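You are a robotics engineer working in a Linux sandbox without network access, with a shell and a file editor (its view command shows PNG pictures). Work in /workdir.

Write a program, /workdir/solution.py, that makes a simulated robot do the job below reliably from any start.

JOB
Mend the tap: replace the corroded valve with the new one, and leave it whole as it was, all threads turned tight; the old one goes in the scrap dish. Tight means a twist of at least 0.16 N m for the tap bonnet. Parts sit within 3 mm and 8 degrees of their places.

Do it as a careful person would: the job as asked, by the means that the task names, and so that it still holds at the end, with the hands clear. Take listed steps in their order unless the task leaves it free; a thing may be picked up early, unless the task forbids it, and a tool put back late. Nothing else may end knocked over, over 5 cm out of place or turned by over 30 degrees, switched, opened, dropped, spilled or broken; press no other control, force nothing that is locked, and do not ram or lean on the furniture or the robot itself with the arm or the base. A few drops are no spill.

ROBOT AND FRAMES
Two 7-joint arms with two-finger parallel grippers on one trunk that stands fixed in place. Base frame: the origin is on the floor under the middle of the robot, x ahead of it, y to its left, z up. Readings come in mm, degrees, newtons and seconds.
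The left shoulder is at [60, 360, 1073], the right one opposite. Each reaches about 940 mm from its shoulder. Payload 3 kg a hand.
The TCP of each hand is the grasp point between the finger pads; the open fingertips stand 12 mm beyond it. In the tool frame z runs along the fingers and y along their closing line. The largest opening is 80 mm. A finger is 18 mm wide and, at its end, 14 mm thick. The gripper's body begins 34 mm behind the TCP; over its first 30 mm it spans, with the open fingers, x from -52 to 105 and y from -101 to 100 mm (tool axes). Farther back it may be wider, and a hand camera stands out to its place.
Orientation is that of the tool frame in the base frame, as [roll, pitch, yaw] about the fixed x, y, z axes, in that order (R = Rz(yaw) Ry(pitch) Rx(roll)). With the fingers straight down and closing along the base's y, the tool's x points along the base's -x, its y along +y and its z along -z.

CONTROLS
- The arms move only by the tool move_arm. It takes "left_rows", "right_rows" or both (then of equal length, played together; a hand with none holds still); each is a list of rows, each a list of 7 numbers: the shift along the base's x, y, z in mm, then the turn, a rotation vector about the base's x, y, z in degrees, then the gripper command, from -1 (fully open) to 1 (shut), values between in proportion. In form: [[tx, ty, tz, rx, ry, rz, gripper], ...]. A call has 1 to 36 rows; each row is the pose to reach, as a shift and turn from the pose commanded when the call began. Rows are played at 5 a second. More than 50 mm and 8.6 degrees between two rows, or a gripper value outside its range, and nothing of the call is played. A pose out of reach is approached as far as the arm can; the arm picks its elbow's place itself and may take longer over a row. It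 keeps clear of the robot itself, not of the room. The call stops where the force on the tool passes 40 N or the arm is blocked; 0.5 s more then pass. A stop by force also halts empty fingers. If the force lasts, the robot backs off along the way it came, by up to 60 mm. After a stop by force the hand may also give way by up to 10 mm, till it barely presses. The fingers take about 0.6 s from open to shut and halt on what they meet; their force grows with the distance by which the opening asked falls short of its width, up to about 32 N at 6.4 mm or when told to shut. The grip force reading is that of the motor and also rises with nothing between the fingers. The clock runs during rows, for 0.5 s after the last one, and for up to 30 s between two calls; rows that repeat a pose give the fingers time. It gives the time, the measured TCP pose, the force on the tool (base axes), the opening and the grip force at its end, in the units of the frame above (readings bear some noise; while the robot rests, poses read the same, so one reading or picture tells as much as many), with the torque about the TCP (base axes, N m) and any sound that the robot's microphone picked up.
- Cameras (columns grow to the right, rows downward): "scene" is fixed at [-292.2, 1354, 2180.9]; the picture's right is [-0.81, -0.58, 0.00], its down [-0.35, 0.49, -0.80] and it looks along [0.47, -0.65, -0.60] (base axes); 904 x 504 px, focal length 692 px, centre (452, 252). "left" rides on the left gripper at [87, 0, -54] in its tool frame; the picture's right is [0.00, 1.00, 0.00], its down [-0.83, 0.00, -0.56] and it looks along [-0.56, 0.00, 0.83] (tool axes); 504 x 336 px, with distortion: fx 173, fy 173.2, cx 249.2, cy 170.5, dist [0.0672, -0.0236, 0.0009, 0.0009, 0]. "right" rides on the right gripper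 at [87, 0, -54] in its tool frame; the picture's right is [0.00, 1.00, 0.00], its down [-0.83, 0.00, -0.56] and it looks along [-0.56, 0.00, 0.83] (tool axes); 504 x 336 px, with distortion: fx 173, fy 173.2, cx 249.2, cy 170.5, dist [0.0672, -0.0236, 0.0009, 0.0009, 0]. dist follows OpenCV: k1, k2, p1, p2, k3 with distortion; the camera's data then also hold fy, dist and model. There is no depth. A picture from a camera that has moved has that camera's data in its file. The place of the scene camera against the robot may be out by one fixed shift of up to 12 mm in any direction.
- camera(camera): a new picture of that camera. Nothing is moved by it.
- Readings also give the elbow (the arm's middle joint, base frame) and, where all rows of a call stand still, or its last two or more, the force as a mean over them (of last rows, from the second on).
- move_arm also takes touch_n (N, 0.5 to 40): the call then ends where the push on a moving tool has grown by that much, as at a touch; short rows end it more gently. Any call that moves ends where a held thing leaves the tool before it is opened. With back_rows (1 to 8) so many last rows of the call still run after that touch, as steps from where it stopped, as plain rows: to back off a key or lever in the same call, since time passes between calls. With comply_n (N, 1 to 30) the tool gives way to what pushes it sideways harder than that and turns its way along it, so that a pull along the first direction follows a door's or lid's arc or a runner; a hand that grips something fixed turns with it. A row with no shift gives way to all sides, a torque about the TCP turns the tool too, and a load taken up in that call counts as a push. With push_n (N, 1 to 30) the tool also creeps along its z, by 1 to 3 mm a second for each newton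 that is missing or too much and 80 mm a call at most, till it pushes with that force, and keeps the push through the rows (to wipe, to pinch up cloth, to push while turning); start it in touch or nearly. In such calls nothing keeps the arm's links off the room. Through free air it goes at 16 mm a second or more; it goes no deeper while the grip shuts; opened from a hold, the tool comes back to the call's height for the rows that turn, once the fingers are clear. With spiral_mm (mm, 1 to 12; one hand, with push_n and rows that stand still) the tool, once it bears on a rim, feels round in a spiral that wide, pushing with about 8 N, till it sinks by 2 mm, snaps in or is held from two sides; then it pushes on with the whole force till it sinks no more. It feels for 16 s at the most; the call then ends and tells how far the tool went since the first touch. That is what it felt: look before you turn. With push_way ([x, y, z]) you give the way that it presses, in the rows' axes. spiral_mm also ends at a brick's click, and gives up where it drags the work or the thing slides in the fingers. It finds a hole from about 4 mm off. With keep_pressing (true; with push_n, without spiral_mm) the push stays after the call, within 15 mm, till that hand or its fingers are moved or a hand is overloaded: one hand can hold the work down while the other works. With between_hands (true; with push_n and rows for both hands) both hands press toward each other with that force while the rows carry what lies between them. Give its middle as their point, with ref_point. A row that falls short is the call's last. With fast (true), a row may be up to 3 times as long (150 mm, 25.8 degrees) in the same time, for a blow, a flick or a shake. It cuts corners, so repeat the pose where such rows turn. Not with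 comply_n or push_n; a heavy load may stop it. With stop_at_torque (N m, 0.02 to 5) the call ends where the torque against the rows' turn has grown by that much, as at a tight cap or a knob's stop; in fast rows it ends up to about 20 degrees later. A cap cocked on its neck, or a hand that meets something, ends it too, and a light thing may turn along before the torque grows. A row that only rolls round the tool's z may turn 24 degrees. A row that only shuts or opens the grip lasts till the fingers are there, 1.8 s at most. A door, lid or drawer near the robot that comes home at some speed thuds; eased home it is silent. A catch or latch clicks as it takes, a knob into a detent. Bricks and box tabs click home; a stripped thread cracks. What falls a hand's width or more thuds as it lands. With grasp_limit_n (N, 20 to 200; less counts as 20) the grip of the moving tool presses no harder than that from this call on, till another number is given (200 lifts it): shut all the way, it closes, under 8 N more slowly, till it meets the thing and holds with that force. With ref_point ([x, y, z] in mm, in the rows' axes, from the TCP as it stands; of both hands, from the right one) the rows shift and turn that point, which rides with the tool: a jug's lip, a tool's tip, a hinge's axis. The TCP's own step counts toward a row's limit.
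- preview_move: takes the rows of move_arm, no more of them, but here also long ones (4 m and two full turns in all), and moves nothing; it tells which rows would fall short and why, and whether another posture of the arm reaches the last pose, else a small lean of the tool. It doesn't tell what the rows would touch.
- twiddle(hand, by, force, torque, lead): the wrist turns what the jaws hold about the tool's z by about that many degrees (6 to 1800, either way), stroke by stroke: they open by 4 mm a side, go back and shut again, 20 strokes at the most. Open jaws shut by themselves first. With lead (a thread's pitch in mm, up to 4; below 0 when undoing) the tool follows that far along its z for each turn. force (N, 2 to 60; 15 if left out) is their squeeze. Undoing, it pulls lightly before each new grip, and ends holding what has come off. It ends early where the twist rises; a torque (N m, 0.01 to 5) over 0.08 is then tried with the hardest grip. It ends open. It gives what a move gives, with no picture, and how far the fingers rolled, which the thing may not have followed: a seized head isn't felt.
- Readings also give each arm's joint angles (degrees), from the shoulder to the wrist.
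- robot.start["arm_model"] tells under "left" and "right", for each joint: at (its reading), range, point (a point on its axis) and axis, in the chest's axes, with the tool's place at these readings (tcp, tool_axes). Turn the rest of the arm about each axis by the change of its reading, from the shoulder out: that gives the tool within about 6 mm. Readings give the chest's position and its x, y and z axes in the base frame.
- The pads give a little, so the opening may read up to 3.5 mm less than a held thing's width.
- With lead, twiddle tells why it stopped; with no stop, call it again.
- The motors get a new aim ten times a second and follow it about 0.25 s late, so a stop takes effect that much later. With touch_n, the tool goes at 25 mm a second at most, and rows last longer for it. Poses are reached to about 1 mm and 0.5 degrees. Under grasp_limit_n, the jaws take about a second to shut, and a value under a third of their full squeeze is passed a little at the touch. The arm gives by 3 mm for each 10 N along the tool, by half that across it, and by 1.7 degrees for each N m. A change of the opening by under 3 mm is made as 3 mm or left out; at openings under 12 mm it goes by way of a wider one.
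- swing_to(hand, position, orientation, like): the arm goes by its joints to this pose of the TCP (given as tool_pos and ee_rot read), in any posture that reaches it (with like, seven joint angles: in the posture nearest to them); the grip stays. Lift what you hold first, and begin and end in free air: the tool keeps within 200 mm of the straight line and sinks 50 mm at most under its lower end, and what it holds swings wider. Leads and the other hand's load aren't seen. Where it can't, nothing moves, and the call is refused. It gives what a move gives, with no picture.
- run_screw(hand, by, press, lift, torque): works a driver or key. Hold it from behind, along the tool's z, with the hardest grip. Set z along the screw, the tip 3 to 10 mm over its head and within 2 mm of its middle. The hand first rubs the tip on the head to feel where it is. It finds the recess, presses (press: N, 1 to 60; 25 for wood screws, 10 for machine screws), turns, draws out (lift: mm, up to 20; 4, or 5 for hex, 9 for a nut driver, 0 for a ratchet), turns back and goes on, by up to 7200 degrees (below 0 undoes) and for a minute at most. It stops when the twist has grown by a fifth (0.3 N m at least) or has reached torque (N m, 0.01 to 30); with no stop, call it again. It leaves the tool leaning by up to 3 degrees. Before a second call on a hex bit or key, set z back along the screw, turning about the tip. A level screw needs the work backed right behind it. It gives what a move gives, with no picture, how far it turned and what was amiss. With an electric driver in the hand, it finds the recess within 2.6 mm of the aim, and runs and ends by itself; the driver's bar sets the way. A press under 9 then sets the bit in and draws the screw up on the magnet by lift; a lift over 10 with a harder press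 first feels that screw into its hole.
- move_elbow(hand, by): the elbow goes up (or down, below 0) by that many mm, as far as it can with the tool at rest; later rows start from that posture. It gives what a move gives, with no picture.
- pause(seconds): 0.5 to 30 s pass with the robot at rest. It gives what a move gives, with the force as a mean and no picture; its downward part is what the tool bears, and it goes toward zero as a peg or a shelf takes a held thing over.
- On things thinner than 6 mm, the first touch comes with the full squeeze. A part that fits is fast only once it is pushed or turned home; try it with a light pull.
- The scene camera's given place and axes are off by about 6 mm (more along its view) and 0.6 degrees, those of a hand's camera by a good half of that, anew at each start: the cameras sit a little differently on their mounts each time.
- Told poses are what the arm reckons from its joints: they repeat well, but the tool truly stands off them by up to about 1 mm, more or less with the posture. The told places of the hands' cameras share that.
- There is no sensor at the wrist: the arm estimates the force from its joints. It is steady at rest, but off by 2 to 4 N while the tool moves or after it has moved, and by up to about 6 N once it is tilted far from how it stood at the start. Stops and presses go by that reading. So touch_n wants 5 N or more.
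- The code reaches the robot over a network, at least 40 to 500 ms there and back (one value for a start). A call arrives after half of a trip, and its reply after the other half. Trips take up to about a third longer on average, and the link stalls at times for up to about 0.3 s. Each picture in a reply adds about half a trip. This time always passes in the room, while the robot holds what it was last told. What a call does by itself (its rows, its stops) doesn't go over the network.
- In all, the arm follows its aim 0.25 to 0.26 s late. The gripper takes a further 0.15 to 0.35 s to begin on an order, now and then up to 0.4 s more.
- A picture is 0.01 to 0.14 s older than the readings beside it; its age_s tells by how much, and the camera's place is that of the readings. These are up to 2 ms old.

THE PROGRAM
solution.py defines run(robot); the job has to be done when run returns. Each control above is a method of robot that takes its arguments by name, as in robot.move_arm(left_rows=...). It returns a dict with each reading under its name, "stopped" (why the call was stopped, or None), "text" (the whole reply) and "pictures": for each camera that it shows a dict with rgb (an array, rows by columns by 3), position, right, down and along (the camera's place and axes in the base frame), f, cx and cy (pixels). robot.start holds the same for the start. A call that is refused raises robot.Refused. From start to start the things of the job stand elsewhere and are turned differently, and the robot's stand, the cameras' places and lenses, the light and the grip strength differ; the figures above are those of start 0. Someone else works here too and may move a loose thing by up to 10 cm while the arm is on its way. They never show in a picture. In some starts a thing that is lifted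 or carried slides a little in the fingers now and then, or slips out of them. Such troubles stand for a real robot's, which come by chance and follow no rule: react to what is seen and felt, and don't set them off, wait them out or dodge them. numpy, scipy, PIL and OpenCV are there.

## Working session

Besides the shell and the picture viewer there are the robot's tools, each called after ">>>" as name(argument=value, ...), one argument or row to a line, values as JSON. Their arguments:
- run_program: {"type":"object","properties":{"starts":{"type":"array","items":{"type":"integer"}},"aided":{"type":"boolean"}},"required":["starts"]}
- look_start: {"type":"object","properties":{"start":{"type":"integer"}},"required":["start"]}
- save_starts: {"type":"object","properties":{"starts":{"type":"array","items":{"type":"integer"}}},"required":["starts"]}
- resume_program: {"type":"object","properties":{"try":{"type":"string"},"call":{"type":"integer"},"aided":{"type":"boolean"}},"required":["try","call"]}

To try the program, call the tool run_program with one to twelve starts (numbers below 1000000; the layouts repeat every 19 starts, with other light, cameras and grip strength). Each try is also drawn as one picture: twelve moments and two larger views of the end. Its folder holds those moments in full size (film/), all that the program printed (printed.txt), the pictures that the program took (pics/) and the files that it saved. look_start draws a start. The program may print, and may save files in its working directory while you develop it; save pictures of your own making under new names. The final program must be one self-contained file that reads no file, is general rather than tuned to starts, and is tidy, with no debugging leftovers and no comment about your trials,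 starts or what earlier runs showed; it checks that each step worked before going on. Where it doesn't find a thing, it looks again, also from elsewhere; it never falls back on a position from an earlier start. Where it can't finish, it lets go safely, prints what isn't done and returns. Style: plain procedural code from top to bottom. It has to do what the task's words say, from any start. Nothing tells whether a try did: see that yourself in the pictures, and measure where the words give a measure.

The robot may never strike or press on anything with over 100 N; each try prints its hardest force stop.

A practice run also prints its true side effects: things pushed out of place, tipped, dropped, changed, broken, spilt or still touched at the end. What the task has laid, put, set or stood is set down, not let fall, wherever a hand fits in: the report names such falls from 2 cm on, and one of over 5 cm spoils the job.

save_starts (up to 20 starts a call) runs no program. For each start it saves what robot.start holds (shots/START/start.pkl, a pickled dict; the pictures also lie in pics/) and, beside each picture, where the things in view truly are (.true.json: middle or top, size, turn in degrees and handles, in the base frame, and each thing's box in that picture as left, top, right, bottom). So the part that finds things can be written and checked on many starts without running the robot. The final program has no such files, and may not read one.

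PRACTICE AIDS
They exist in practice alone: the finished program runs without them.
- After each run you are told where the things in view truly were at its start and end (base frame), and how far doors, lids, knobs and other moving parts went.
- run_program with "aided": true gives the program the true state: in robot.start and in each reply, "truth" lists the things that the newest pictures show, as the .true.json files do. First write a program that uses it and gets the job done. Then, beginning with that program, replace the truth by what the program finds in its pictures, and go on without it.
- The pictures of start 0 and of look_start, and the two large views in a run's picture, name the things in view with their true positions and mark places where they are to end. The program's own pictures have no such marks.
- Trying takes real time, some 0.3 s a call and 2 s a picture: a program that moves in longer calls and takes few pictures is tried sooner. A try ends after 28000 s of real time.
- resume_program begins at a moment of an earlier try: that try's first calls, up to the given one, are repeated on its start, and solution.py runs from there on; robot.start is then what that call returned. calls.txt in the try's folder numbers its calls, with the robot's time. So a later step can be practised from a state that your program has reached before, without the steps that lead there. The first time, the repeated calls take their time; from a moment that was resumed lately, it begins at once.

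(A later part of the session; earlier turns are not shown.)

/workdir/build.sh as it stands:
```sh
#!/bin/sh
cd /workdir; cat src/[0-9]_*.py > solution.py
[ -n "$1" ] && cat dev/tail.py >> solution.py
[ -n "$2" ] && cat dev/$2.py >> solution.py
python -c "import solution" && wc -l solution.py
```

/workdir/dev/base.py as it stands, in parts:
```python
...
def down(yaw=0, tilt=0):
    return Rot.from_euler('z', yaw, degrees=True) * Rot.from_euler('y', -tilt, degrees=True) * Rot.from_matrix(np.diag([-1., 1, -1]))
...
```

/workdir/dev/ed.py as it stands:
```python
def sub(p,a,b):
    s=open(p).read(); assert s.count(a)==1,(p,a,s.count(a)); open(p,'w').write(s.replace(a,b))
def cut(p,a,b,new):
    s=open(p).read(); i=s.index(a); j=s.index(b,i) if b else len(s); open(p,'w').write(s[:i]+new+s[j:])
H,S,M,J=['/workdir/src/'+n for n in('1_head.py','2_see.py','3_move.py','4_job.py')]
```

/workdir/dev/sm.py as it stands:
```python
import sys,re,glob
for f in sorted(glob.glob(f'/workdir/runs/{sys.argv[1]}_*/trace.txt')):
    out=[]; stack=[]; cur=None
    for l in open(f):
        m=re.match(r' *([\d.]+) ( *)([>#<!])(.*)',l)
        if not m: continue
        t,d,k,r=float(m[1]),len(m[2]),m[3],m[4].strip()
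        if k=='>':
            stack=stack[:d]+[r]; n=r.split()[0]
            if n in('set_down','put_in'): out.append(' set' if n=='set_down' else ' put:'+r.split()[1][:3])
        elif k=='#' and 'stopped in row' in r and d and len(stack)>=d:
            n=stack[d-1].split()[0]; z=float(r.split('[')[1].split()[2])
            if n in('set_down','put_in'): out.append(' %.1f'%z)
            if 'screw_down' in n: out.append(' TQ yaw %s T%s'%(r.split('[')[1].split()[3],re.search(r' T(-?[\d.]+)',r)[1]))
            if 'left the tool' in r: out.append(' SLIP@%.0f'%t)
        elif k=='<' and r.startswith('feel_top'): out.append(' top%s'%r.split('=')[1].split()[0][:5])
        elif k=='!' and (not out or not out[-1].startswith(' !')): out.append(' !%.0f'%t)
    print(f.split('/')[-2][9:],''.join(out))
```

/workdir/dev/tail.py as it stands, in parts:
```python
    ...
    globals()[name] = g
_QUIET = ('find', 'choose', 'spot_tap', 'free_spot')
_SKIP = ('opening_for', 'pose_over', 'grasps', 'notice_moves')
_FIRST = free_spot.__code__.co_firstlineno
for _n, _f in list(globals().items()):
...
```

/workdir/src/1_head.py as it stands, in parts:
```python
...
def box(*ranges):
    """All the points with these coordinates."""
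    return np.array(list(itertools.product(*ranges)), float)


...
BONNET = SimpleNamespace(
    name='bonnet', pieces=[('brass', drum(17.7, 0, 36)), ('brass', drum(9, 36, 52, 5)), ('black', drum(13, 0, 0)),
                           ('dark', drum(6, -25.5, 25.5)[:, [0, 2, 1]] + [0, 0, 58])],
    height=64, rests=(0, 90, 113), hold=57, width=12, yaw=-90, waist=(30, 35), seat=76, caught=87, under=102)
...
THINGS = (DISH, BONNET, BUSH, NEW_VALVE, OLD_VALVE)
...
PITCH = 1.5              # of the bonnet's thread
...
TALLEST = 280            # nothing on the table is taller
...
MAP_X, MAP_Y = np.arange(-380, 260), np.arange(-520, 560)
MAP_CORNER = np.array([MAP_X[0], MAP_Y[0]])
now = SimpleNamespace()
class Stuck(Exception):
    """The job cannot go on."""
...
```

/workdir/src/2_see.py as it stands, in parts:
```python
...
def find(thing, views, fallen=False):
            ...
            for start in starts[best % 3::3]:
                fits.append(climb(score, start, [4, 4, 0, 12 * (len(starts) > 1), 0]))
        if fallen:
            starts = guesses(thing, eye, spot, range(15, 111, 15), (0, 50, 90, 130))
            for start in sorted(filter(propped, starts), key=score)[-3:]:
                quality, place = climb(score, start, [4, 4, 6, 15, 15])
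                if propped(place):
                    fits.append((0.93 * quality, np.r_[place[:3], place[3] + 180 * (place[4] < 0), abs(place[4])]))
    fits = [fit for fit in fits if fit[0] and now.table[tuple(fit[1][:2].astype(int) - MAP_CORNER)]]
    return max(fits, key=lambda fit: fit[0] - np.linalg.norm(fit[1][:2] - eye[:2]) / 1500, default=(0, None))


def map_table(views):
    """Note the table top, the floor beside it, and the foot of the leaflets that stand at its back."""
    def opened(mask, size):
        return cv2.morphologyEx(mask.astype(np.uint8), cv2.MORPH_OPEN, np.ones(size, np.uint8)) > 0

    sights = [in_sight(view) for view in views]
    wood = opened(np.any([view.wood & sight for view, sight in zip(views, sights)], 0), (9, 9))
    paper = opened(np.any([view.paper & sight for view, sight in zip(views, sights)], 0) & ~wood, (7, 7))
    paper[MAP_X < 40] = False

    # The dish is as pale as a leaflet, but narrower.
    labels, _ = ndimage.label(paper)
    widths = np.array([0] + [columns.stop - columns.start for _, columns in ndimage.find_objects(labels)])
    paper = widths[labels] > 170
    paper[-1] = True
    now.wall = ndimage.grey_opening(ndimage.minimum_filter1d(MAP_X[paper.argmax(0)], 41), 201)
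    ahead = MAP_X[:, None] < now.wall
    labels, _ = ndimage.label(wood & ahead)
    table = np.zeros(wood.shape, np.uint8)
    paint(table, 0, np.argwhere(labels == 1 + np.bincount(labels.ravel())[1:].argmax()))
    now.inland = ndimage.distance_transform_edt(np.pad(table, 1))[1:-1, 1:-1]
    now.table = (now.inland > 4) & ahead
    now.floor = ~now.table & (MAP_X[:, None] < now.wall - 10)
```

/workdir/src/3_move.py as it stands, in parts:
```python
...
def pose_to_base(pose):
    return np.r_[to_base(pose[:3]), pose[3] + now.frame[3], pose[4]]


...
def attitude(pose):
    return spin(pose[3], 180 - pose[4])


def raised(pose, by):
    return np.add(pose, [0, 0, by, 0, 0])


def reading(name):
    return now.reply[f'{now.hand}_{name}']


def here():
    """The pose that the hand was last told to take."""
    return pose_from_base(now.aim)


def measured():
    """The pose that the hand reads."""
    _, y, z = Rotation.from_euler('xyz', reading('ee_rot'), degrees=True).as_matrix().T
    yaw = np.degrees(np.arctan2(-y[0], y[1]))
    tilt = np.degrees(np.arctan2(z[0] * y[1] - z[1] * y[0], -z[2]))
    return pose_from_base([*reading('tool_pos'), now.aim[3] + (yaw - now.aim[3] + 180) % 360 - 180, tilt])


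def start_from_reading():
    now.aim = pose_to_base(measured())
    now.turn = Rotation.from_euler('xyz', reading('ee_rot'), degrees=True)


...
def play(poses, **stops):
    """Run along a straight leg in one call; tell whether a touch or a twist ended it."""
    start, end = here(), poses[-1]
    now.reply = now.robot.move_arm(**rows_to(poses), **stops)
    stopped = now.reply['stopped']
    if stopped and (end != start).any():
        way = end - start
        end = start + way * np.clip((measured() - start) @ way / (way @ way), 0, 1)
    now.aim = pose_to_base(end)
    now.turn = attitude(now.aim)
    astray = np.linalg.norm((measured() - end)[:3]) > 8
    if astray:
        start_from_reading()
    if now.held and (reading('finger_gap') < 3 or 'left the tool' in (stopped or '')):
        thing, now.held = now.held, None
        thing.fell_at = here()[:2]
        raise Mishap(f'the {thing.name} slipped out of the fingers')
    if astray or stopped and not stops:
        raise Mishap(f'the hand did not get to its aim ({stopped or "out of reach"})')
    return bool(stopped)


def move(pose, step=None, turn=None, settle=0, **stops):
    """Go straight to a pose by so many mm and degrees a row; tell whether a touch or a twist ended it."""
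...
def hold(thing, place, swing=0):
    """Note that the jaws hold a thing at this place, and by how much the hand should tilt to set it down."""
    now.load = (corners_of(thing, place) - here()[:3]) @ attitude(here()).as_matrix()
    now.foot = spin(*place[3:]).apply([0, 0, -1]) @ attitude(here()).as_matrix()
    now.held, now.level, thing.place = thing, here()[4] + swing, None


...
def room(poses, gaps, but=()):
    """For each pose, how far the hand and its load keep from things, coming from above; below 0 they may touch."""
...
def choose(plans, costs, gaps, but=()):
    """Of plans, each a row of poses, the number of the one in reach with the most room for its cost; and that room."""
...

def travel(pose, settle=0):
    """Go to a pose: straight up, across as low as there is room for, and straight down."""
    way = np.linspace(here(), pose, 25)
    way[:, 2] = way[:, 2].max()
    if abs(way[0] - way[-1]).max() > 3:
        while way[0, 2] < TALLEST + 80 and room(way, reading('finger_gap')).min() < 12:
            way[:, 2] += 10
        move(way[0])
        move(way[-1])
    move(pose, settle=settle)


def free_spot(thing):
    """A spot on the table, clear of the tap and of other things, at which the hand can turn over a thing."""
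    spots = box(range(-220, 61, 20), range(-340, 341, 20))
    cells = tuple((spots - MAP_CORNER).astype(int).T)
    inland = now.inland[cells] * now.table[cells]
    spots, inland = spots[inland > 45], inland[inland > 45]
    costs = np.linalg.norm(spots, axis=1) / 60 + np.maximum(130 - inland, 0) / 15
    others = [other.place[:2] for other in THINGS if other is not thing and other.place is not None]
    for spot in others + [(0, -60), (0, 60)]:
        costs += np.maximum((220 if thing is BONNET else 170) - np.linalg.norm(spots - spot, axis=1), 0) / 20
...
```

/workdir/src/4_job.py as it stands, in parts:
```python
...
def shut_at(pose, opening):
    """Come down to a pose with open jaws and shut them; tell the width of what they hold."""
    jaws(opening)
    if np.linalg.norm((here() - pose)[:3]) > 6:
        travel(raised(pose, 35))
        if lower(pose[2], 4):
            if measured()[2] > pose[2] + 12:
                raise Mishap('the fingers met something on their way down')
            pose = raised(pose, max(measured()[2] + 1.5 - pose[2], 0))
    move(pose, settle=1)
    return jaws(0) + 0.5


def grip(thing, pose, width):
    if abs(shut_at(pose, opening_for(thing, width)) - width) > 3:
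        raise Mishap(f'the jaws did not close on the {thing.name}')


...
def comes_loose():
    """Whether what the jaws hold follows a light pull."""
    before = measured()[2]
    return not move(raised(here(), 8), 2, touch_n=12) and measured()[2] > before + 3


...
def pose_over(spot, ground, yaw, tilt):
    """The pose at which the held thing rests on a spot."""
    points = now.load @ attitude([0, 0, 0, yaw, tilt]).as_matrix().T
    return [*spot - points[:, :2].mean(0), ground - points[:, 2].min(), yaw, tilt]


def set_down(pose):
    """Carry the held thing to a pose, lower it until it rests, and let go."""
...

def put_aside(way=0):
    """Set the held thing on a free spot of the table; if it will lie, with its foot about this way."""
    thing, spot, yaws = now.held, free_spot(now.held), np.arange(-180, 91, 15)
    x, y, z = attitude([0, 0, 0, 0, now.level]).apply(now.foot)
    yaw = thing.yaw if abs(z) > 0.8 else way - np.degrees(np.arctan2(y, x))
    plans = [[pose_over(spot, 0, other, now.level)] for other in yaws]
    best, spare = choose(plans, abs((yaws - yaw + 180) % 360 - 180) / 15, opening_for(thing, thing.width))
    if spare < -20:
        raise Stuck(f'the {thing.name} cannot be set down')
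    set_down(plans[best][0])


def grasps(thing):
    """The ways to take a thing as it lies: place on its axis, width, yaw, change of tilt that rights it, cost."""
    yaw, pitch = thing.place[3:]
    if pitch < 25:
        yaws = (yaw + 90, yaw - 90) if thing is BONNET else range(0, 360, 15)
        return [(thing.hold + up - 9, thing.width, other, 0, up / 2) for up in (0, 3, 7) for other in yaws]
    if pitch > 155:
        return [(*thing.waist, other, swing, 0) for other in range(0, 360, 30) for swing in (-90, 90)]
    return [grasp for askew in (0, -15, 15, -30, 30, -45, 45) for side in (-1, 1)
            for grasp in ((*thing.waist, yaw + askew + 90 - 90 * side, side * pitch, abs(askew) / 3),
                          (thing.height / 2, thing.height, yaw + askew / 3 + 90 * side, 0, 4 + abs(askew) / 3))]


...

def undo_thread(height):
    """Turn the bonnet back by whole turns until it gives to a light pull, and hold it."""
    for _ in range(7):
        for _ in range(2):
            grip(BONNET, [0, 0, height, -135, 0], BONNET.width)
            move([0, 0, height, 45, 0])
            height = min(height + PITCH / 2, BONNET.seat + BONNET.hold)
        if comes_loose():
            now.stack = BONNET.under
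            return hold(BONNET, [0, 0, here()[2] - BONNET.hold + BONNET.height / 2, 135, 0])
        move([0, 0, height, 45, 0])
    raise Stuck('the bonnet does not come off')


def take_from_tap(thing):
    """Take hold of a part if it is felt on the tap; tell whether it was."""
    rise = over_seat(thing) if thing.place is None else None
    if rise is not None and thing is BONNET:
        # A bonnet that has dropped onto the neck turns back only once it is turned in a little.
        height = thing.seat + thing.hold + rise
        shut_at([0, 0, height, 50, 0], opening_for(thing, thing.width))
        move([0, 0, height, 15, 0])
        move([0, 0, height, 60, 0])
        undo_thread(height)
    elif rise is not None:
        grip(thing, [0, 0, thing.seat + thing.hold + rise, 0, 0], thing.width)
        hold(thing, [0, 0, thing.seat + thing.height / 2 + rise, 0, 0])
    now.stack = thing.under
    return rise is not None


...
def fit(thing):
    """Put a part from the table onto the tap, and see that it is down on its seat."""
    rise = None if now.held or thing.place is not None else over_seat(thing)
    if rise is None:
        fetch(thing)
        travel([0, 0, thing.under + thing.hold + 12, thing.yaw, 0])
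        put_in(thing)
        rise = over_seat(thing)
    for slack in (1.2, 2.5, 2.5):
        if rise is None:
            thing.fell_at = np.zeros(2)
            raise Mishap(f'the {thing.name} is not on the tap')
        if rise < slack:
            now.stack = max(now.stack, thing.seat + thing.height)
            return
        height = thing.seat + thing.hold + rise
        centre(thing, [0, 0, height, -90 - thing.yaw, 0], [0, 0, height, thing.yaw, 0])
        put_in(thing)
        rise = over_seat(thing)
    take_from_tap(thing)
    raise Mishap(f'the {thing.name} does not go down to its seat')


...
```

```bash
cd /workdir/dev; python - <<'E'
from ed import *
cut(M,"def travel(","",'''def travel(pose, settle=0):
    """Go to a pose: straight up, across as low as there is room for, and straight down. Only a load goes on a slope."""
    ends = np.array([here(), pose], float)
    if abs(np.delete(ends[1] - ends[0], 2)).max() > 3:
        lowest = np.linalg.norm(now.load, axis=1).max() + 15 if now.held else ends[:, 2].max()
        for height in np.arange(lowest, max(TALLEST + 80, lowest + 1), 10):
            ends[:, 2] = np.maximum(ends[:, 2], height)
            if room(np.linspace(*ends, 25), reading('finger_gap')).min() >= 12:
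                break
        move(ends[0])
        move(ends[1])
    move(pose, settle=settle)


def carry(pose):
    """Take the held thing to a pose; to or from the tap by way of its front, where it is soon over bare table."""
    for end, other in ((here(), pose), (pose, here())):
        if np.linalg.norm(end[:2]) < 10 and other[0] < 25:
            travel([-60, 0, now.held.under + now.held.hold + 15, *end[3:]])
    travel(pose)
''')
sub(J,"    travel(raised(pose, 35))\n    middle","    carry(raised(pose, 35))\n    middle")
sub(J,"        travel([0, 0, thing.under + thing.hold + 12, thing.yaw, 0])","        carry([0, 0, thing.under + thing.hold + 15, thing.yaw, 0])")
cut(J,"def put_aside(","def grasps(",'''def spot_costs(thing, spots):
    """How badly spots suit a thing that is set aside: far from the tap, near the table's edge, or near other things."""
    costs = np.linalg.norm(spots, axis=1) / 60 + np.maximum(130 - inland(spots), 0) / 15
    others = [other.place[:2] for other in THINGS if other is not thing and other.place is not None]
    for spot in others + [(0, -60), (0, 60)]:
        costs += np.maximum((220 if thing is BONNET else 170) - np.linalg.norm(spots - spot, axis=1), 0) / 20
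    return costs


def put_aside(way=0):
    """Set the held thing down where the hand can turn over it; if it will lie, with its foot about this way."""
    thing = now.held
    x, y, z = attitude([0, 0, 0, 0, now.level]).apply(now.foot)
    wish = thing.yaw if abs(z) > 0.8 else way - np.degrees(np.arctan2(y, x))
    options = box(range(-220, 61, 25), range(-335, 341, 25), range(-180, 91, 30))
    options = options[inland(options[:, :2]) > 45]
    rests = {yaw: pose_over(np.zeros(2), 0, yaw, now.level) for yaw in set(options[:, 2])}
    plans = [[np.add(rests[yaw], [x, y, 0, 0, 0]), *([x, y, thing.hold, turn, 0] for turn in (-90, -45, 0))]
             for x, y, yaw in options]
    costs = spot_costs(thing, options[:, :2]) + abs((options[:, 2] - wish + 180) % 360 - 180) / 15
    best, spare = choose(plans, costs, 70, [thing])
    if spare < -20:
        raise Stuck(f'there is no free spot for the {thing.name}')
    set_down(plans[best][0])


''')
sub(S,"""    now.floor = ~now.table & (MAP_X[:, None] < now.wall - 10)
""","""    now.floor = ~now.table & (MAP_X[:, None] < now.wall - 10)


def inland(spots):
    \"\"\"How far spots are from the table's edge; 0 if they aren't on its free part.\"\"\"
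    cells = tuple((spots - MAP_CORNER).astype(int).T)
    return now.inland[cells] * now.table[cells]
""")
sub(S,"if fit[0] and now.table[tuple(fit[1][:2].astype(int) - MAP_CORNER)]]","if fit[0] and inland(fit[1][:2])]")
cut(J,"def undo_thread(","def take_from_tap(",'''def undo_thread(height):
    """Turn the gripped bonnet back by half turns until it gives to a light pull, and hold it."""
    for _ in range(14):
        if comes_loose():
            now.stack = BONNET.under
            return hold(BONNET, [0, 0, here()[2] - BONNET.hold + BONNET.height / 2, here()[3] + 90, 0])
        move(raised(here(), height - here()[2]))
        grip(BONNET, [0, 0, height, -135, 0], BONNET.width)
        move([0, 0, height, 45, 0])
        height = min(height + PITCH / 2, BONNET.seat + BONNET.hold)
    raise Stuck('the bonnet does not come off')


''')
sub(J,"        move([0, 0, height, 60, 0])\n","        move([0, 0, height, 55, 0])\n")
sub(J,"        # A bonnet that has dropped onto the neck turns back only once it is turned in a little.\n","        # A bonnet that has dropped onto the neck comes off only after it is turned in a little and back.\n")
sub(M,"""    if stopped and (end != start).any():
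        way = end - start
        end = start + way * np.clip((measured() - start) @ way / (way @ way), 0, 1)
    now.aim = pose_to_base(end)
    now.turn = attitude(now.aim)
    astray = np.linalg.norm((measured() - end)[:3]) > 8
    if astray:
        start_from_reading()
""","""    if stopped and (end != start).any():
        way = end - start
        end = start + way * np.clip((measured() - start) @ way / (way @ way), 0, 1)
    now.aim = pose_to_base(end)
    now.turn = attitude(now.aim)
    astray = np.linalg.norm((measured() - end)[:3]) > 8
    if astray or 'the measured one' in (stopped or '') and 'stop_at_torque' not in stops:
        start_from_reading()
""")
sub('tail.py',"_FIRST = free_spot.__code__.co_firstlineno","_FIRST = carry.__code__.co_firstlineno")
sub('tail.py',"_QUIET = ('find', 'choose', 'spot_tap', 'free_spot')","_QUIET = ('find', 'choose', 'spot_tap')")
sub('tail.py',"_SKIP = ('opening_for',","_SKIP = ('spot_costs', 'opening_for',")
E
cd ..; grep -n "def pose_over" -A4 src/4_job.py; grep -n "TQ\|torque grew" runs/029_start9/trace.txt | cut -c1-120; awk '$1>=835' runs/029_start9/trace.txt | grep "#" | cut -c1-120 | head -30
```

```text
154:def pose_over(spot, ground, yaw, tilt):
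155-    """The pose at which the held thing rests on a spot."""
156-    points = now.load @ attitude([0, 0, 0, yaw, tilt]).as_matrix().T
157-    return [*spot - points[:, :2].mean(0), ground - points[:, 2].min(), yaw, tilt]
158-
988: 828.1   #544 [-0.0 0.2 128.3 -91.2 0.1] e g11.8 F[3.4 0.5 0.0] T0.11 stopped in row 28 (left hand): the torque grew
995: 833.4   #548 [-0.0 0.1 128.3 -91.4 0.1] e g11.8 F[2.3 0.1 0.7] T0.33 stopped in row 3 (left hand): the torque grew 
1002: 838.3   #552 [-0.0 -0.0 128.5 -91.4 0.1] e g11.8 F[0.2 0.3 1.2] T0.36 stopped in row 3 (left hand): the torque gre
 835.7     #550 [-0.0 -0.1 128.4 -91.8 0.1] e[-0.0 -0.1 1.4] g70.1 F[2.3 -0.2 1.0] T0.06  
 837.3     #551 [-0.0 -0.1 128.4 -91.5 0.1] e[-0.0 -0.1 1.4] g11.8 F[2.5 -0.3 1.1] T0.22  
 838.3   #552 [-0.0 -0.0 128.5 -91.4 0.1] e g11.8 F[0.2 0.3 1.2] T0.36 stopped in row 3 (left hand): the torque grew by 
 839.8    #553 [-0.1 -0.2 128.5 -91.7 0.1] e[-0.1 -0.2 1.5] g69.8 F[0.4 -0.3 0.9] T0.12  
 840.7    #554 [-0.3 0.2 158.6 -91.7 0.1] e[-0.3 0.2 1.6] g69.8 F[1.3 0.3 1.2] T0.02  
 841.5    #555 [-0.2 0.1 168.4 -91.7 0.1] e[-0.2 0.1 1.4] g69.8 F[0.9 -1.1 0.0] T0.05  
 843.9    #556 [0.1 -0.2 168.5 -0.5 0.2] e[0.1 -0.2 1.5] g69.8 F[1.0 -0.3 0.7] T0.01  
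 845.5    #557 [-0.0 -0.1 158.7 -0.5 0.2] e[-0.0 -0.1 1.7] g69.8 F[1.0 -1.1 0.6] T0.04  
 846.9    #558 [-0.0 -0.1 158.7 -0.5 0.2] e[-0.0 -0.1 1.7] g0.0 F[1.0 -1.1 0.6] T0.03  
 849.2    #559 [0.2 0.1 145.9 -0.5 0.2] e g0.0 F[1.3 -0.2 1.2] T-0.08 stopped in row 7 (left hand): the force on the too
 850.0    #560 [0.3 -0.0 153.5 -0.5 0.2] e[0.3 -0.0 -0.4] g0.0 F[0.9 -0.2 0.9] T-0.10  
 851.2  #561 [0.3 -0.1 153.6 -0.5 0.2] e[0.3 -0.1 -0.3] g22.0 F[0.8 -0.3 1.2] T-0.10  
 853.1  #562 [0.3 -0.0 253.9 -0.5 0.2] e[0.3 -0.0 0.0] g22.0 F[2.3 -1.9 -0.5] T-0.17  
```

```bash
cd /workdir/dev; python - <<'E'
from ed import *
sub(M," and 'stop_at_torque' not in stops:",":")
cut(M,"        for height in np.arange(lowest","        move(ends[0])",'''        ends[:, 2] = np.maximum(ends[:, 2], lowest)
        while ends[:, 2].min() < TALLEST + 80 and room(np.linspace(*ends, 25), reading('finger_gap')).min() < 12:
            ends[:, 2] = np.maximum(ends[:, 2], ends[:, 2].min() + 10)
''')
E
cd ..; ./build.sh dev
```

```text
1197 solution.py
```

>>> run_program(
  starts=[1,4,5,6,102,123,3,12],
  aided=true,
)

```text
start 1: the program ran to its end; ended at 600 s after 334 calls; force stops 0; side effects: none; picture: runs/030_start1/film.png
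truly, at the start (base frame, mm): new valve middle [590.0, -20.0, 762.0], turned 103.0 degrees; tap bonnet middle [730.0, 140.0, 842.0], turned -90.0 degrees; scrap top [753.0, -70.0, 744.0], turned -88.0 degrees; scrap dish middle [753.0, -70.0, 751.0], turned -88.0 degrees
truly, at the end (base frame, mm): guide bush middle [731.0, 140.0, 820.0], turned -66.0 degrees; tap bonnet middle [730.0, 140.0, 842.0], turned -91.0 degrees; corroded valve middle [757.0, -71.0, 766.0], turned -105.0 degrees; scrap top [753.0, -70.0, 744.0], turned -88.0 degrees; tap leaflet middle [939.0, -1.0, 873.0], turned -87.0 degrees; scrap dish middle [753.0, -70.0, 751.0], turned -88.0 degrees; siphon leaflet middle [921.0, 490.0, 873.0], turned 90.0 degrees
The tap is mended.

start 4: the program ran to its end; ended at 579 s after 383 calls; force stops 0; side effects: none; picture: runs/030_start4/film.png
truly, at the start (base frame, mm): new valve middle [628.0, -58.0, 762.0], turned 116.0 degrees; tap bonnet middle [686.0, 78.0, 842.0], turned -135.0 degrees; scrap top [454.0, -57.0, 744.0], turned -4.0 degrees; tap leaflet middle [701.0, -180.0, 873.0], turned -137.0 degrees; siphon flask middle [785.0, -375.0, 823.0], turned -135.0 degrees; scrap dish middle [454.0, -57.0, 751.0], turned -4.0 degrees
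truly, at the end (base frame, mm): new valve middle [686.0, 77.0, 820.0], turned 125.0 degrees; guide bush middle [686.0, 78.0, 820.0], turned -135.0 degrees; tap bonnet middle [686.0, 78.0, 842.0], turned -136.0 degrees; corroded valve middle [454.0, -57.0, 766.0], turned -150.0 degrees; scrap top [454.0, -57.0, 744.0], turned -4.0 degrees; tap leaflet middle [701.0, -180.0, 873.0], turned -137.0 degrees; scrap dish middle [454.0, -57.0, 751.0], turned -4.0 degrees; siphon leaflet middle [1069.0, 190.0, 873.0], turned 45.0 degrees; square iron post middle [909.0, -251.0, 813.0], turned 45.0 degrees
Mishap: the jaws did not close on the bonnet.
The tap is mended.

start 5: the program ran to its end; ended at 565 s after 354 calls; force stops 0; side effects: none; picture: runs/030_start5/film.png
truly, at the start (base frame, mm): new valve middle [590.0, 8.0, 762.0], turned -74.0 degrees; tap bonnet middle [630.0, 140.0, 842.0], turned -90.0 degrees; scrap top [660.0, -130.0, 744.0], turned -90.0 degrees; scrap dish middle [660.0, -130.0, 751.0], turned -90.0 degrees; siphon leaflet middle [821.0, 490.0, 873.0], turned 90.0 degrees; tap leaflet middle [843.0, 7.0, 873.0], turned -88.0 degrees
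truly, at the end (base frame, mm): new valve middle [630.0, 140.0, 820.0], turned 0.0 degrees; guide bush middle [630.0, 139.0, 820.0], turned -90.0 degrees; tap bonnet middle [630.0, 140.0, 842.0], turned -107.0 degrees; corroded valve middle [661.0, -130.0, 766.0], turned -105.0 degrees; scrap top [660.0, -130.0, 744.0], turned -90.0 degrees; tap leaflet middle [843.0, 7.0, 873.0], turned -88.0 degrees; scrap dish middle [660.0, -130.0, 751.0], turned -90.0 degrees; siphon leaflet middle [821.0, 490.0, 873.0], turned 90.0 degrees
The tap is mended.

start 6: the program ran to its end; ended at 771 s after 468 calls; force stops 0; side effects: none; picture: runs/030_start6/film.png
truly, at the start (base frame, mm): new valve middle [605.0, 56.0, 762.0], turned -168.0 degrees; tap bonnet middle [730.0, 140.0, 842.0], turned -90.0 degrees; scrap top [684.0, -120.0, 744.0], turned -63.0 degrees; scrap dish middle [684.0, -120.0, 751.0], turned -63.0 degrees; tap leaflet middle [883.0, 17.0, 873.0], turned -85.0 degrees
truly, at the end (base frame, mm): guide bush middle [730.0, 140.0, 820.0], turned -99.0 degrees; tap bonnet middle [730.0, 140.0, 842.0], turned -91.0 degrees; corroded valve middle [684.0, -121.0, 766.0], turned -90.0 degrees; scrap top [684.0, -120.0, 744.0], turned -63.0 degrees; tap leaflet middle [883.0, 17.0, 873.0], turned -85.0 degrees; scrap dish middle [684.0, -120.0, 751.0], turned -63.0 degrees; siphon leaflet middle [921.0, 490.0, 873.0], turned 90.0 degrees; square iron post middle [1120.0, 65.0, 813.0], turned 90.0 degrees
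Mishap: the guide bush slipped out of the fingers.
Mishap: the new valve slipped out of the fingers.
Mishap: the new valve slipped out of the fingers.
The tap is mended.

start 102: the program ran to its end; ended at 539 s after 337 calls; force stops 0; side effects: none; picture: runs/030_start102/film.png
truly, at the start (base frame, mm): new valve middle [535.0, 99.0, 762.0], turned -25.0 degrees; tap bonnet middle [680.0, 140.0, 842.0], turned -90.0 degrees; scrap top [647.0, -111.0, 744.0], turned -171.0 degrees; scrap dish middle [647.0, -111.0, 751.0], turned -171.0 degrees; tap leaflet middle [863.0, 10.0, 873.0], turned -91.0 degrees
truly, at the end (base frame, mm): new valve middle [681.0, 140.0, 820.0], turned -24.0 degrees; guide bush middle [680.0, 139.0, 820.0], turned -90.0 degrees; tap bonnet middle [680.0, 140.0, 842.0], turned -91.0 degrees; corroded valve middle [647.0, -112.0, 766.0], turned -135.0 degrees; scrap top [647.0, -111.0, 744.0], turned -171.0 degrees; tap leaflet middle [863.0, 10.0, 873.0], turned -91.0 degrees; scrap dish middle [647.0, -111.0, 751.0], turned -171.0 degrees; siphon leaflet middle [871.0, 490.0, 873.0], turned 90.0 degrees
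The tap is mended.

start 123: the program ran to its end; ended at 598 s after 353 calls; force stops 0; side effects: none; picture: runs/030_start123/film.png
truly, at the start (base frame, mm): new valve middle [600.0, 52.0, 762.0], turned -92.0 degrees; tap bonnet middle [730.0, 140.0, 842.0], turned -90.0 degrees; scrap top [658.0, -116.0, 744.0], turned 177.0 degrees; scrap dish middle [658.0, -116.0, 751.0], turned 177.0 degrees; tap leaflet middle [880.0, -36.0, 873.0], turned -90.0 degrees
truly, at the end (base frame, mm): new valve middle [730.0, 140.0, 820.0], turned -122.0 degrees; guide bush middle [730.0, 140.0, 820.0], turned -91.0 degrees; tap bonnet middle [730.0, 140.0, 842.0], turned -107.0 degrees; corroded valve middle [659.0, -117.0, 766.0], turned -150.0 degrees; scrap top [658.0, -116.0, 744.0], turned 177.0 degrees; tap leaflet middle [880.0, -36.0, 873.0], turned -90.0 degrees; scrap dish middle [658.0, -116.0, 751.0], turned 177.0 degrees; siphon leaflet middle [921.0, 490.0, 873.0], turned 90.0 degrees; square iron post middle [1120.0, 65.0, 813.0], turned 90.0 degrees
The tap is mended.

start 3: the program ran to its end; ended at 551 s after 365 calls; force stops 0; side effects: none; picture: runs/030_start3/film.png
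truly, at the start (base frame, mm): new valve middle [451.0, 114.0, 762.0], turned 153.0 degrees; tap bonnet middle [380.0, 90.0, 842.0], turned -90.0 degrees; scrap top [410.0, -180.0, 744.0], turned -90.0 degrees; tap leaflet middle [587.0, -23.0, 873.0], turned -87.0 degrees; siphon leaflet middle [571.0, 440.0, 873.0], turned 90.0 degrees; siphon flask middle [770.0, -160.0, 823.0], turned -90.0 degrees; scrap dish middle [410.0, -180.0, 751.0], turned -90.0 degrees; parts holder middle [770.0, -78.0, 768.0], turned 90.0 degrees; siphon foot middle [770.0, 190.0, 768.0], turned 90.0 degrees; ring arm middle [760.0, 424.0, 746.0], turned 90.0 degrees
truly, at the end (base frame, mm): tap bonnet middle [380.0, 90.0, 842.0], turned -91.0 degrees; corroded valve middle [410.0, -180.0, 766.0], turned -105.0 degrees; scrap top [410.0, -180.0, 744.0], turned -90.0 degrees; tap leaflet middle [587.0, -23.0, 873.0], turned -87.0 degrees; scrap dish middle [410.0, -180.0, 751.0], turned -90.0 degrees; siphon leaflet middle [571.0, 440.0, 873.0], turned 90.0 degrees
The tap is mended.

start 12: the program ran to its end; ended at 559 s after 378 calls; force stops 0; side effects: none; picture: runs/030_start12/film.png
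truly, at the start (base frame, mm): new valve middle [636.0, -163.0, 762.0], turned -104.0 degrees; tap bonnet middle [630.0, 90.0, 842.0], turned -90.0 degrees; scrap top [508.0, 5.0, 744.0], turned 125.0 degrees; siphon leaflet middle [821.0, 440.0, 873.0], turned 90.0 degrees; tap leaflet middle [815.0, -51.0, 873.0], turned -100.0 degrees
truly, at the end (base frame, mm): new valve middle [630.0, 90.0, 820.0], turned -89.0 degrees; guide bush middle [630.0, 89.0, 820.0], turned -112.0 degrees; tap bonnet middle [630.0, 90.0, 842.0], turned -91.0 degrees; corroded valve middle [508.0, 4.0, 766.0], turned -90.0 degrees; scrap top [508.0, 5.0, 744.0], turned 125.0 degrees; tap leaflet middle [815.0, -51.0, 873.0], turned -100.0 degrees; scrap dish middle [508.0, 5.0, 751.0], turned 125.0 degrees; siphon leaflet middle [821.0, 440.0, 873.0], turned 90.0 degrees
Mishap: the guide bush is not felt where it is seen.
The tap is mended.
```

```bash
cd /workdir; for s in 5 123 102; do echo == $s; sed -n '/> screw_down_bonnet/,$p' runs/030_start$s/trace.txt | grep "#" | cut -c1-118 | sed -n '1,6p' ;  sed -n '/> screw_down_bonnet/,$p' runs/030_start$s/trace.txt | grep -B3 -A1 "torque grew" | grep "#" | cut -c1-118; done; python dev/sm.py 030
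```

```text
== 5
 418.3     #281 [-0.6 0.0 159.7 -0.0 0.2] e[-0.6 -0.0 -0.3] g70.3 F[-2.1 -0.5 0.1] T-0.02  
 419.2     #282 [-0.7 0.1 166.7 -0.0 0.2] e[-0.7 0.1 -0.9] g70.3 F[-0.8 -0.7 0.2] T-0.07  
 421.0     #283 [-0.6 0.1 167.2 -100.1 -0.2] e[-0.6 0.1 -0.4] g70.3 F[-0.9 -0.5 1.2] T-0.25  
 423.4     #284 [-0.4 -0.1 132.0 -99.9 -0.2] e[-0.4 -0.1 -0.6] g70.3 F[-1.4 0.4 1.9] T-0.02  
 424.3     #285 [-0.3 -0.1 132.4 -99.9 -0.2] e[-0.3 -0.1 -0.2] g70.3 F[-1.2 0.4 1.9] T-0.03  
 425.9     #286 [-0.5 0.1 132.8 -99.9 -0.2] e[-0.5 0.1 0.2] g12.5 F[-0.9 0.4 2.7] T-0.03  
 527.1   #334 [-0.1 0.1 128.6 -39.9 0.0] e[-0.1 0.1 1.4] g11.9 F[-2.4 0.8 4.0] T-0.01  
 535.3   #335 [-0.2 0.1 128.3 -109.8 0.1] e[-0.2 0.1 1.1] g12.5 F[-1.7 -1.4 4.9] T0.40  
 539.2   #336 [-0.3 -0.3 128.1 -126.1 -0.1] e g18.2 F[0.5 0.5 2.0] T0.48 stopped in row 11 (left hand): the torque gre
 542.0     #338 [0.5 0.6 127.1 -107.8 0.0] e[0.5 0.6 0.1] g69.6 F[-0.8 -1.1 2.4] T-0.07  
 543.9     #339 [-0.2 0.3 127.9 -107.6 0.0] e[-0.2 0.3 0.9] g11.9 F[-1.3 -0.7 4.2] T0.09  
 545.4   #340 [-0.1 0.4 127.9 -110.9 -0.0] e g12.9 F[-1.3 -0.1 0.9] T0.39 stopped in row 3 (left hand): the torque gre
== 123
 445.0     #281 [0.1 -0.1 159.8 -0.1 0.2] e[0.1 -0.1 -0.3] g70.0 F[1.3 -0.3 -1.2] T0.10  
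 446.0     #282 [0.0 0.0 167.2 -0.2 0.3] e[0.0 0.0 -0.4] g70.0 F[1.0 -0.2 -1.5] T0.15  
 447.9     #283 [-0.3 -0.4 167.8 -100.2 0.2] e[-0.3 -0.4 0.2] g70.0 F[0.6 0.2 -1.5] T0.14  
 450.5     #284 [-0.4 0.1 132.2 -100.1 0.2] e[-0.4 0.1 -0.4] g70.0 F[0.5 -0.5 -1.1] T0.24  
 451.4     #285 [-0.4 0.1 132.2 -100.1 0.2] e[-0.4 0.1 -0.4] g70.0 F[0.6 -0.6 -0.9] T0.24  
 452.9     #286 [-0.2 -0.0 132.3 -100.0 0.2] e[-0.2 0.0 -0.3] g13.3 F[1.0 -0.8 -1.1] T0.22  
 559.2     #333 [-0.1 -0.6 127.5 45.0 0.1] e[-0.1 -0.6 0.3] g12.4 F[0.0 1.9 0.1] T0.07  
 561.0   #334 [-0.2 0.1 127.2 -40.2 0.1] e[-0.2 0.1 0.0] g12.4 F[1.2 1.0 1.0] T0.19  
 570.7   #335 [0.3 0.1 127.1 -109.1 -0.1] e g12.6 F[1.2 1.1 0.8] T0.31 stopped in row 36 (left hand): the torque grew 
 573.5     #337 [0.2 -0.3 127.2 -108.9 -0.1] e[0.2 -0.3 0.2] g69.9 F[1.2 1.1 0.4] T0.01  
 575.2     #338 [0.2 -0.2 127.2 -108.7 -0.1] e[0.2 -0.2 0.2] g12.4 F[1.1 1.3 0.4] T0.13  
 576.4   #339 [0.2 -0.1 127.3 -109.0 -0.1] e g12.4 F[-0.4 0.5 -0.8] T0.35 stopped in row 3 (left hand): the torque gre
 579.1     #341 [0.2 -0.3 127.4 -109.3 -0.1] e[0.2 -0.3 0.4] g69.5 F[0.4 -0.8 -0.5] T0.20  
 580.6     #342 [0.2 -0.3 127.4 -109.0 -0.1] e[0.2 -0.3 0.4] g12.4 F[0.2 -0.8 -0.4] T0.38  
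 581.8   #343 [0.2 -0.2 127.5 -109.6 -0.1] e g12.6 F[0.7 0.3 0.0] T0.53 stopped in row 3 (left hand): the torque grew 
== 102
 395.5     #265 [-0.4 0.2 160.0 0.1 0.1] e[-0.4 0.2 -0.2] g69.9 F[1.8 0.5 0.1] T0.02  
 396.3     #266 [-0.7 0.2 167.5 0.1 0.1] e[-0.7 0.2 -0.1] g69.9 F[1.5 1.0 0.1] T0.09  
 398.1     #267 [-0.7 0.0 167.8 -100.4 -0.2] e[-0.7 -0.0 0.2] g69.9 F[1.0 1.1 -0.8] T0.02  
 400.6     #268 [-0.4 0.1 132.8 -99.9 -0.2] e[-0.4 0.1 0.2] g69.9 F[0.2 -0.1 -1.8] T0.13  
 401.4     #269 [-0.4 0.1 132.6 -99.9 -0.2] e[-0.4 0.1 0.0] g69.9 F[0.1 0.2 -2.0] T0.11  
 403.2     #270 [0.1 -0.2 132.8 -99.9 -0.2] e[0.1 -0.2 0.2] g12.7 F[3.4 -1.2 -1.8] T0.16  
 503.9     #317 [0.2 0.1 128.6 45.0 0.1] e[0.2 0.1 1.4] g11.9 F[0.3 -2.1 3.2] T0.01  
 505.6   #318 [0.2 0.2 128.1 -40.1 0.1] e[0.2 0.2 0.9] g11.9 F[1.0 -0.2 2.1] T0.11  
 512.7   #319 [0.3 0.1 128.0 -92.7 0.2] e g12.2 F[2.3 -1.1 0.2] T0.23 stopped in row 29 (left hand): the torque grew b
 515.2     #321 [-0.2 -0.2 126.9 -91.9 0.2] e[-0.2 -0.2 -0.1] g70.2 F[1.5 0.2 -1.0] T0.09  
 517.0     #322 [-0.0 -0.3 128.1 -91.8 0.2] e[-0.0 -0.3 1.1] g11.9 F[1.5 -1.0 1.1] T0.12  
 518.2   #323 [-0.0 -0.3 128.2 -93.2 0.2] e g12.2 F[0.9 -0.6 0.1] T0.27 stopped in row 3 (left hand): the torque grew 
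 521.3     #325 [0.2 0.1 126.5 -92.6 0.2] e[0.2 0.1 -0.5] g69.9 F[2.5 -0.2 -1.0] T0.06  
 522.9     #326 [-0.0 -0.2 128.1 -92.5 0.2] e[-0.0 -0.2 1.1] g12.2 F[2.3 0.0 1.0] T0.19  
 524.0   #327 [-0.0 -0.2 128.1 -93.7 0.3] e g12.4 F[0.8 -2.2 1.3] T0.29 stopped in row 3 (left hand): the torque grew 
1  set 58.6 top90.20 set 21.2 top102.1 set 41.4 put:new 93.5 top102.3 top19.00 put:gui 92.3 top90.20 put:bon 135.1 top140.2 TQ yaw -93.3 T0.16 TQ yaw -94.2 T0.18 TQ yaw -95.0 T0.05 top134.2
102  set 58.5 top90.30 set 22.1 top102.0 set 40.9 put:new 93.5 top102.3 top19.10 put:gui 92.6 top90.40 put:bon 134.3 top140.2 TQ yaw -92.7 T0.23 TQ yaw -93.2 T0.27 TQ yaw -93.7 T0.29 top134.2
12  set 57.8 top89.80 set 21.4 top102.0 set 40.9 set 33.3 put:new 93.8 top102.1 !320 top18.80 put:gui 92.3 top89.80 put:bon 134.4 top139.9 TQ yaw -96.2 T0.33 TQ yaw -99.8 T0.43 TQ yaw -96.3 T0.32 top133.9
123  set 58.2 top90.20 set 21.5 top101.9 set 41.1 put:new 93.9 top101.8 top18.80 put:gui 92.3 top89.90 put:bon 138.4 138.8 140.8 140.8 140.6 138.5 140.3 top140.1 TQ yaw -109.1 T0.31 TQ yaw -109.0 T0.35 TQ yaw -109.6 T0.53 top134.1
3  set 58.1 top90.00 set 21.5 top102.0 set 41.1 set 33.1 put:new 94.0 top102.0 top18.90 put:gui 92.3 top89.90 put:bon 134.4 top139.9 TQ yaw -92.2 T0.28 TQ yaw -92.2 T0.34 TQ yaw -92.7 T0.41 top134.1
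4  set 58.2 top90.10 set 21.3 top101.9 set 41.2 set 38.2 put:new 93.9 top102.0 top18.90 put:gui 99.4 92.3 top89.90 !389 put:bon 134.3 top140.2 TQ yaw -89.7 T-0.29 TQ yaw -91.2 T0.21 TQ yaw -91.6 T0.10 top134.1
5  set 58.5 top89.70 set 20.8 top101.7 set 41.0 put:new 93.4 top101.9 top18.90 put:gui 92.0 top89.90 put:bon 137.3 137.6 139.6 138.0 138.4 138.1 140.0 top140.0 TQ yaw -126.1 T0.48 TQ yaw -110.9 T0.39 top133.9
6  set 58.6 top90.20 set 56.5 SLIP@193 !193 set 18.3 top102.0 set 41.0 SLIP@338 !338 set 36.7 SLIP@426 !426 put:new 93.9 top102.1 top18.90 put:gui 92.6 top89.80 put:bon 135.3 top140.2 TQ yaw -74.6 T0.03 TQ yaw -93.8 T0.13 TQ yaw -93.3 T0.07 TQ yaw -95.0 T0.24 top133.9
```

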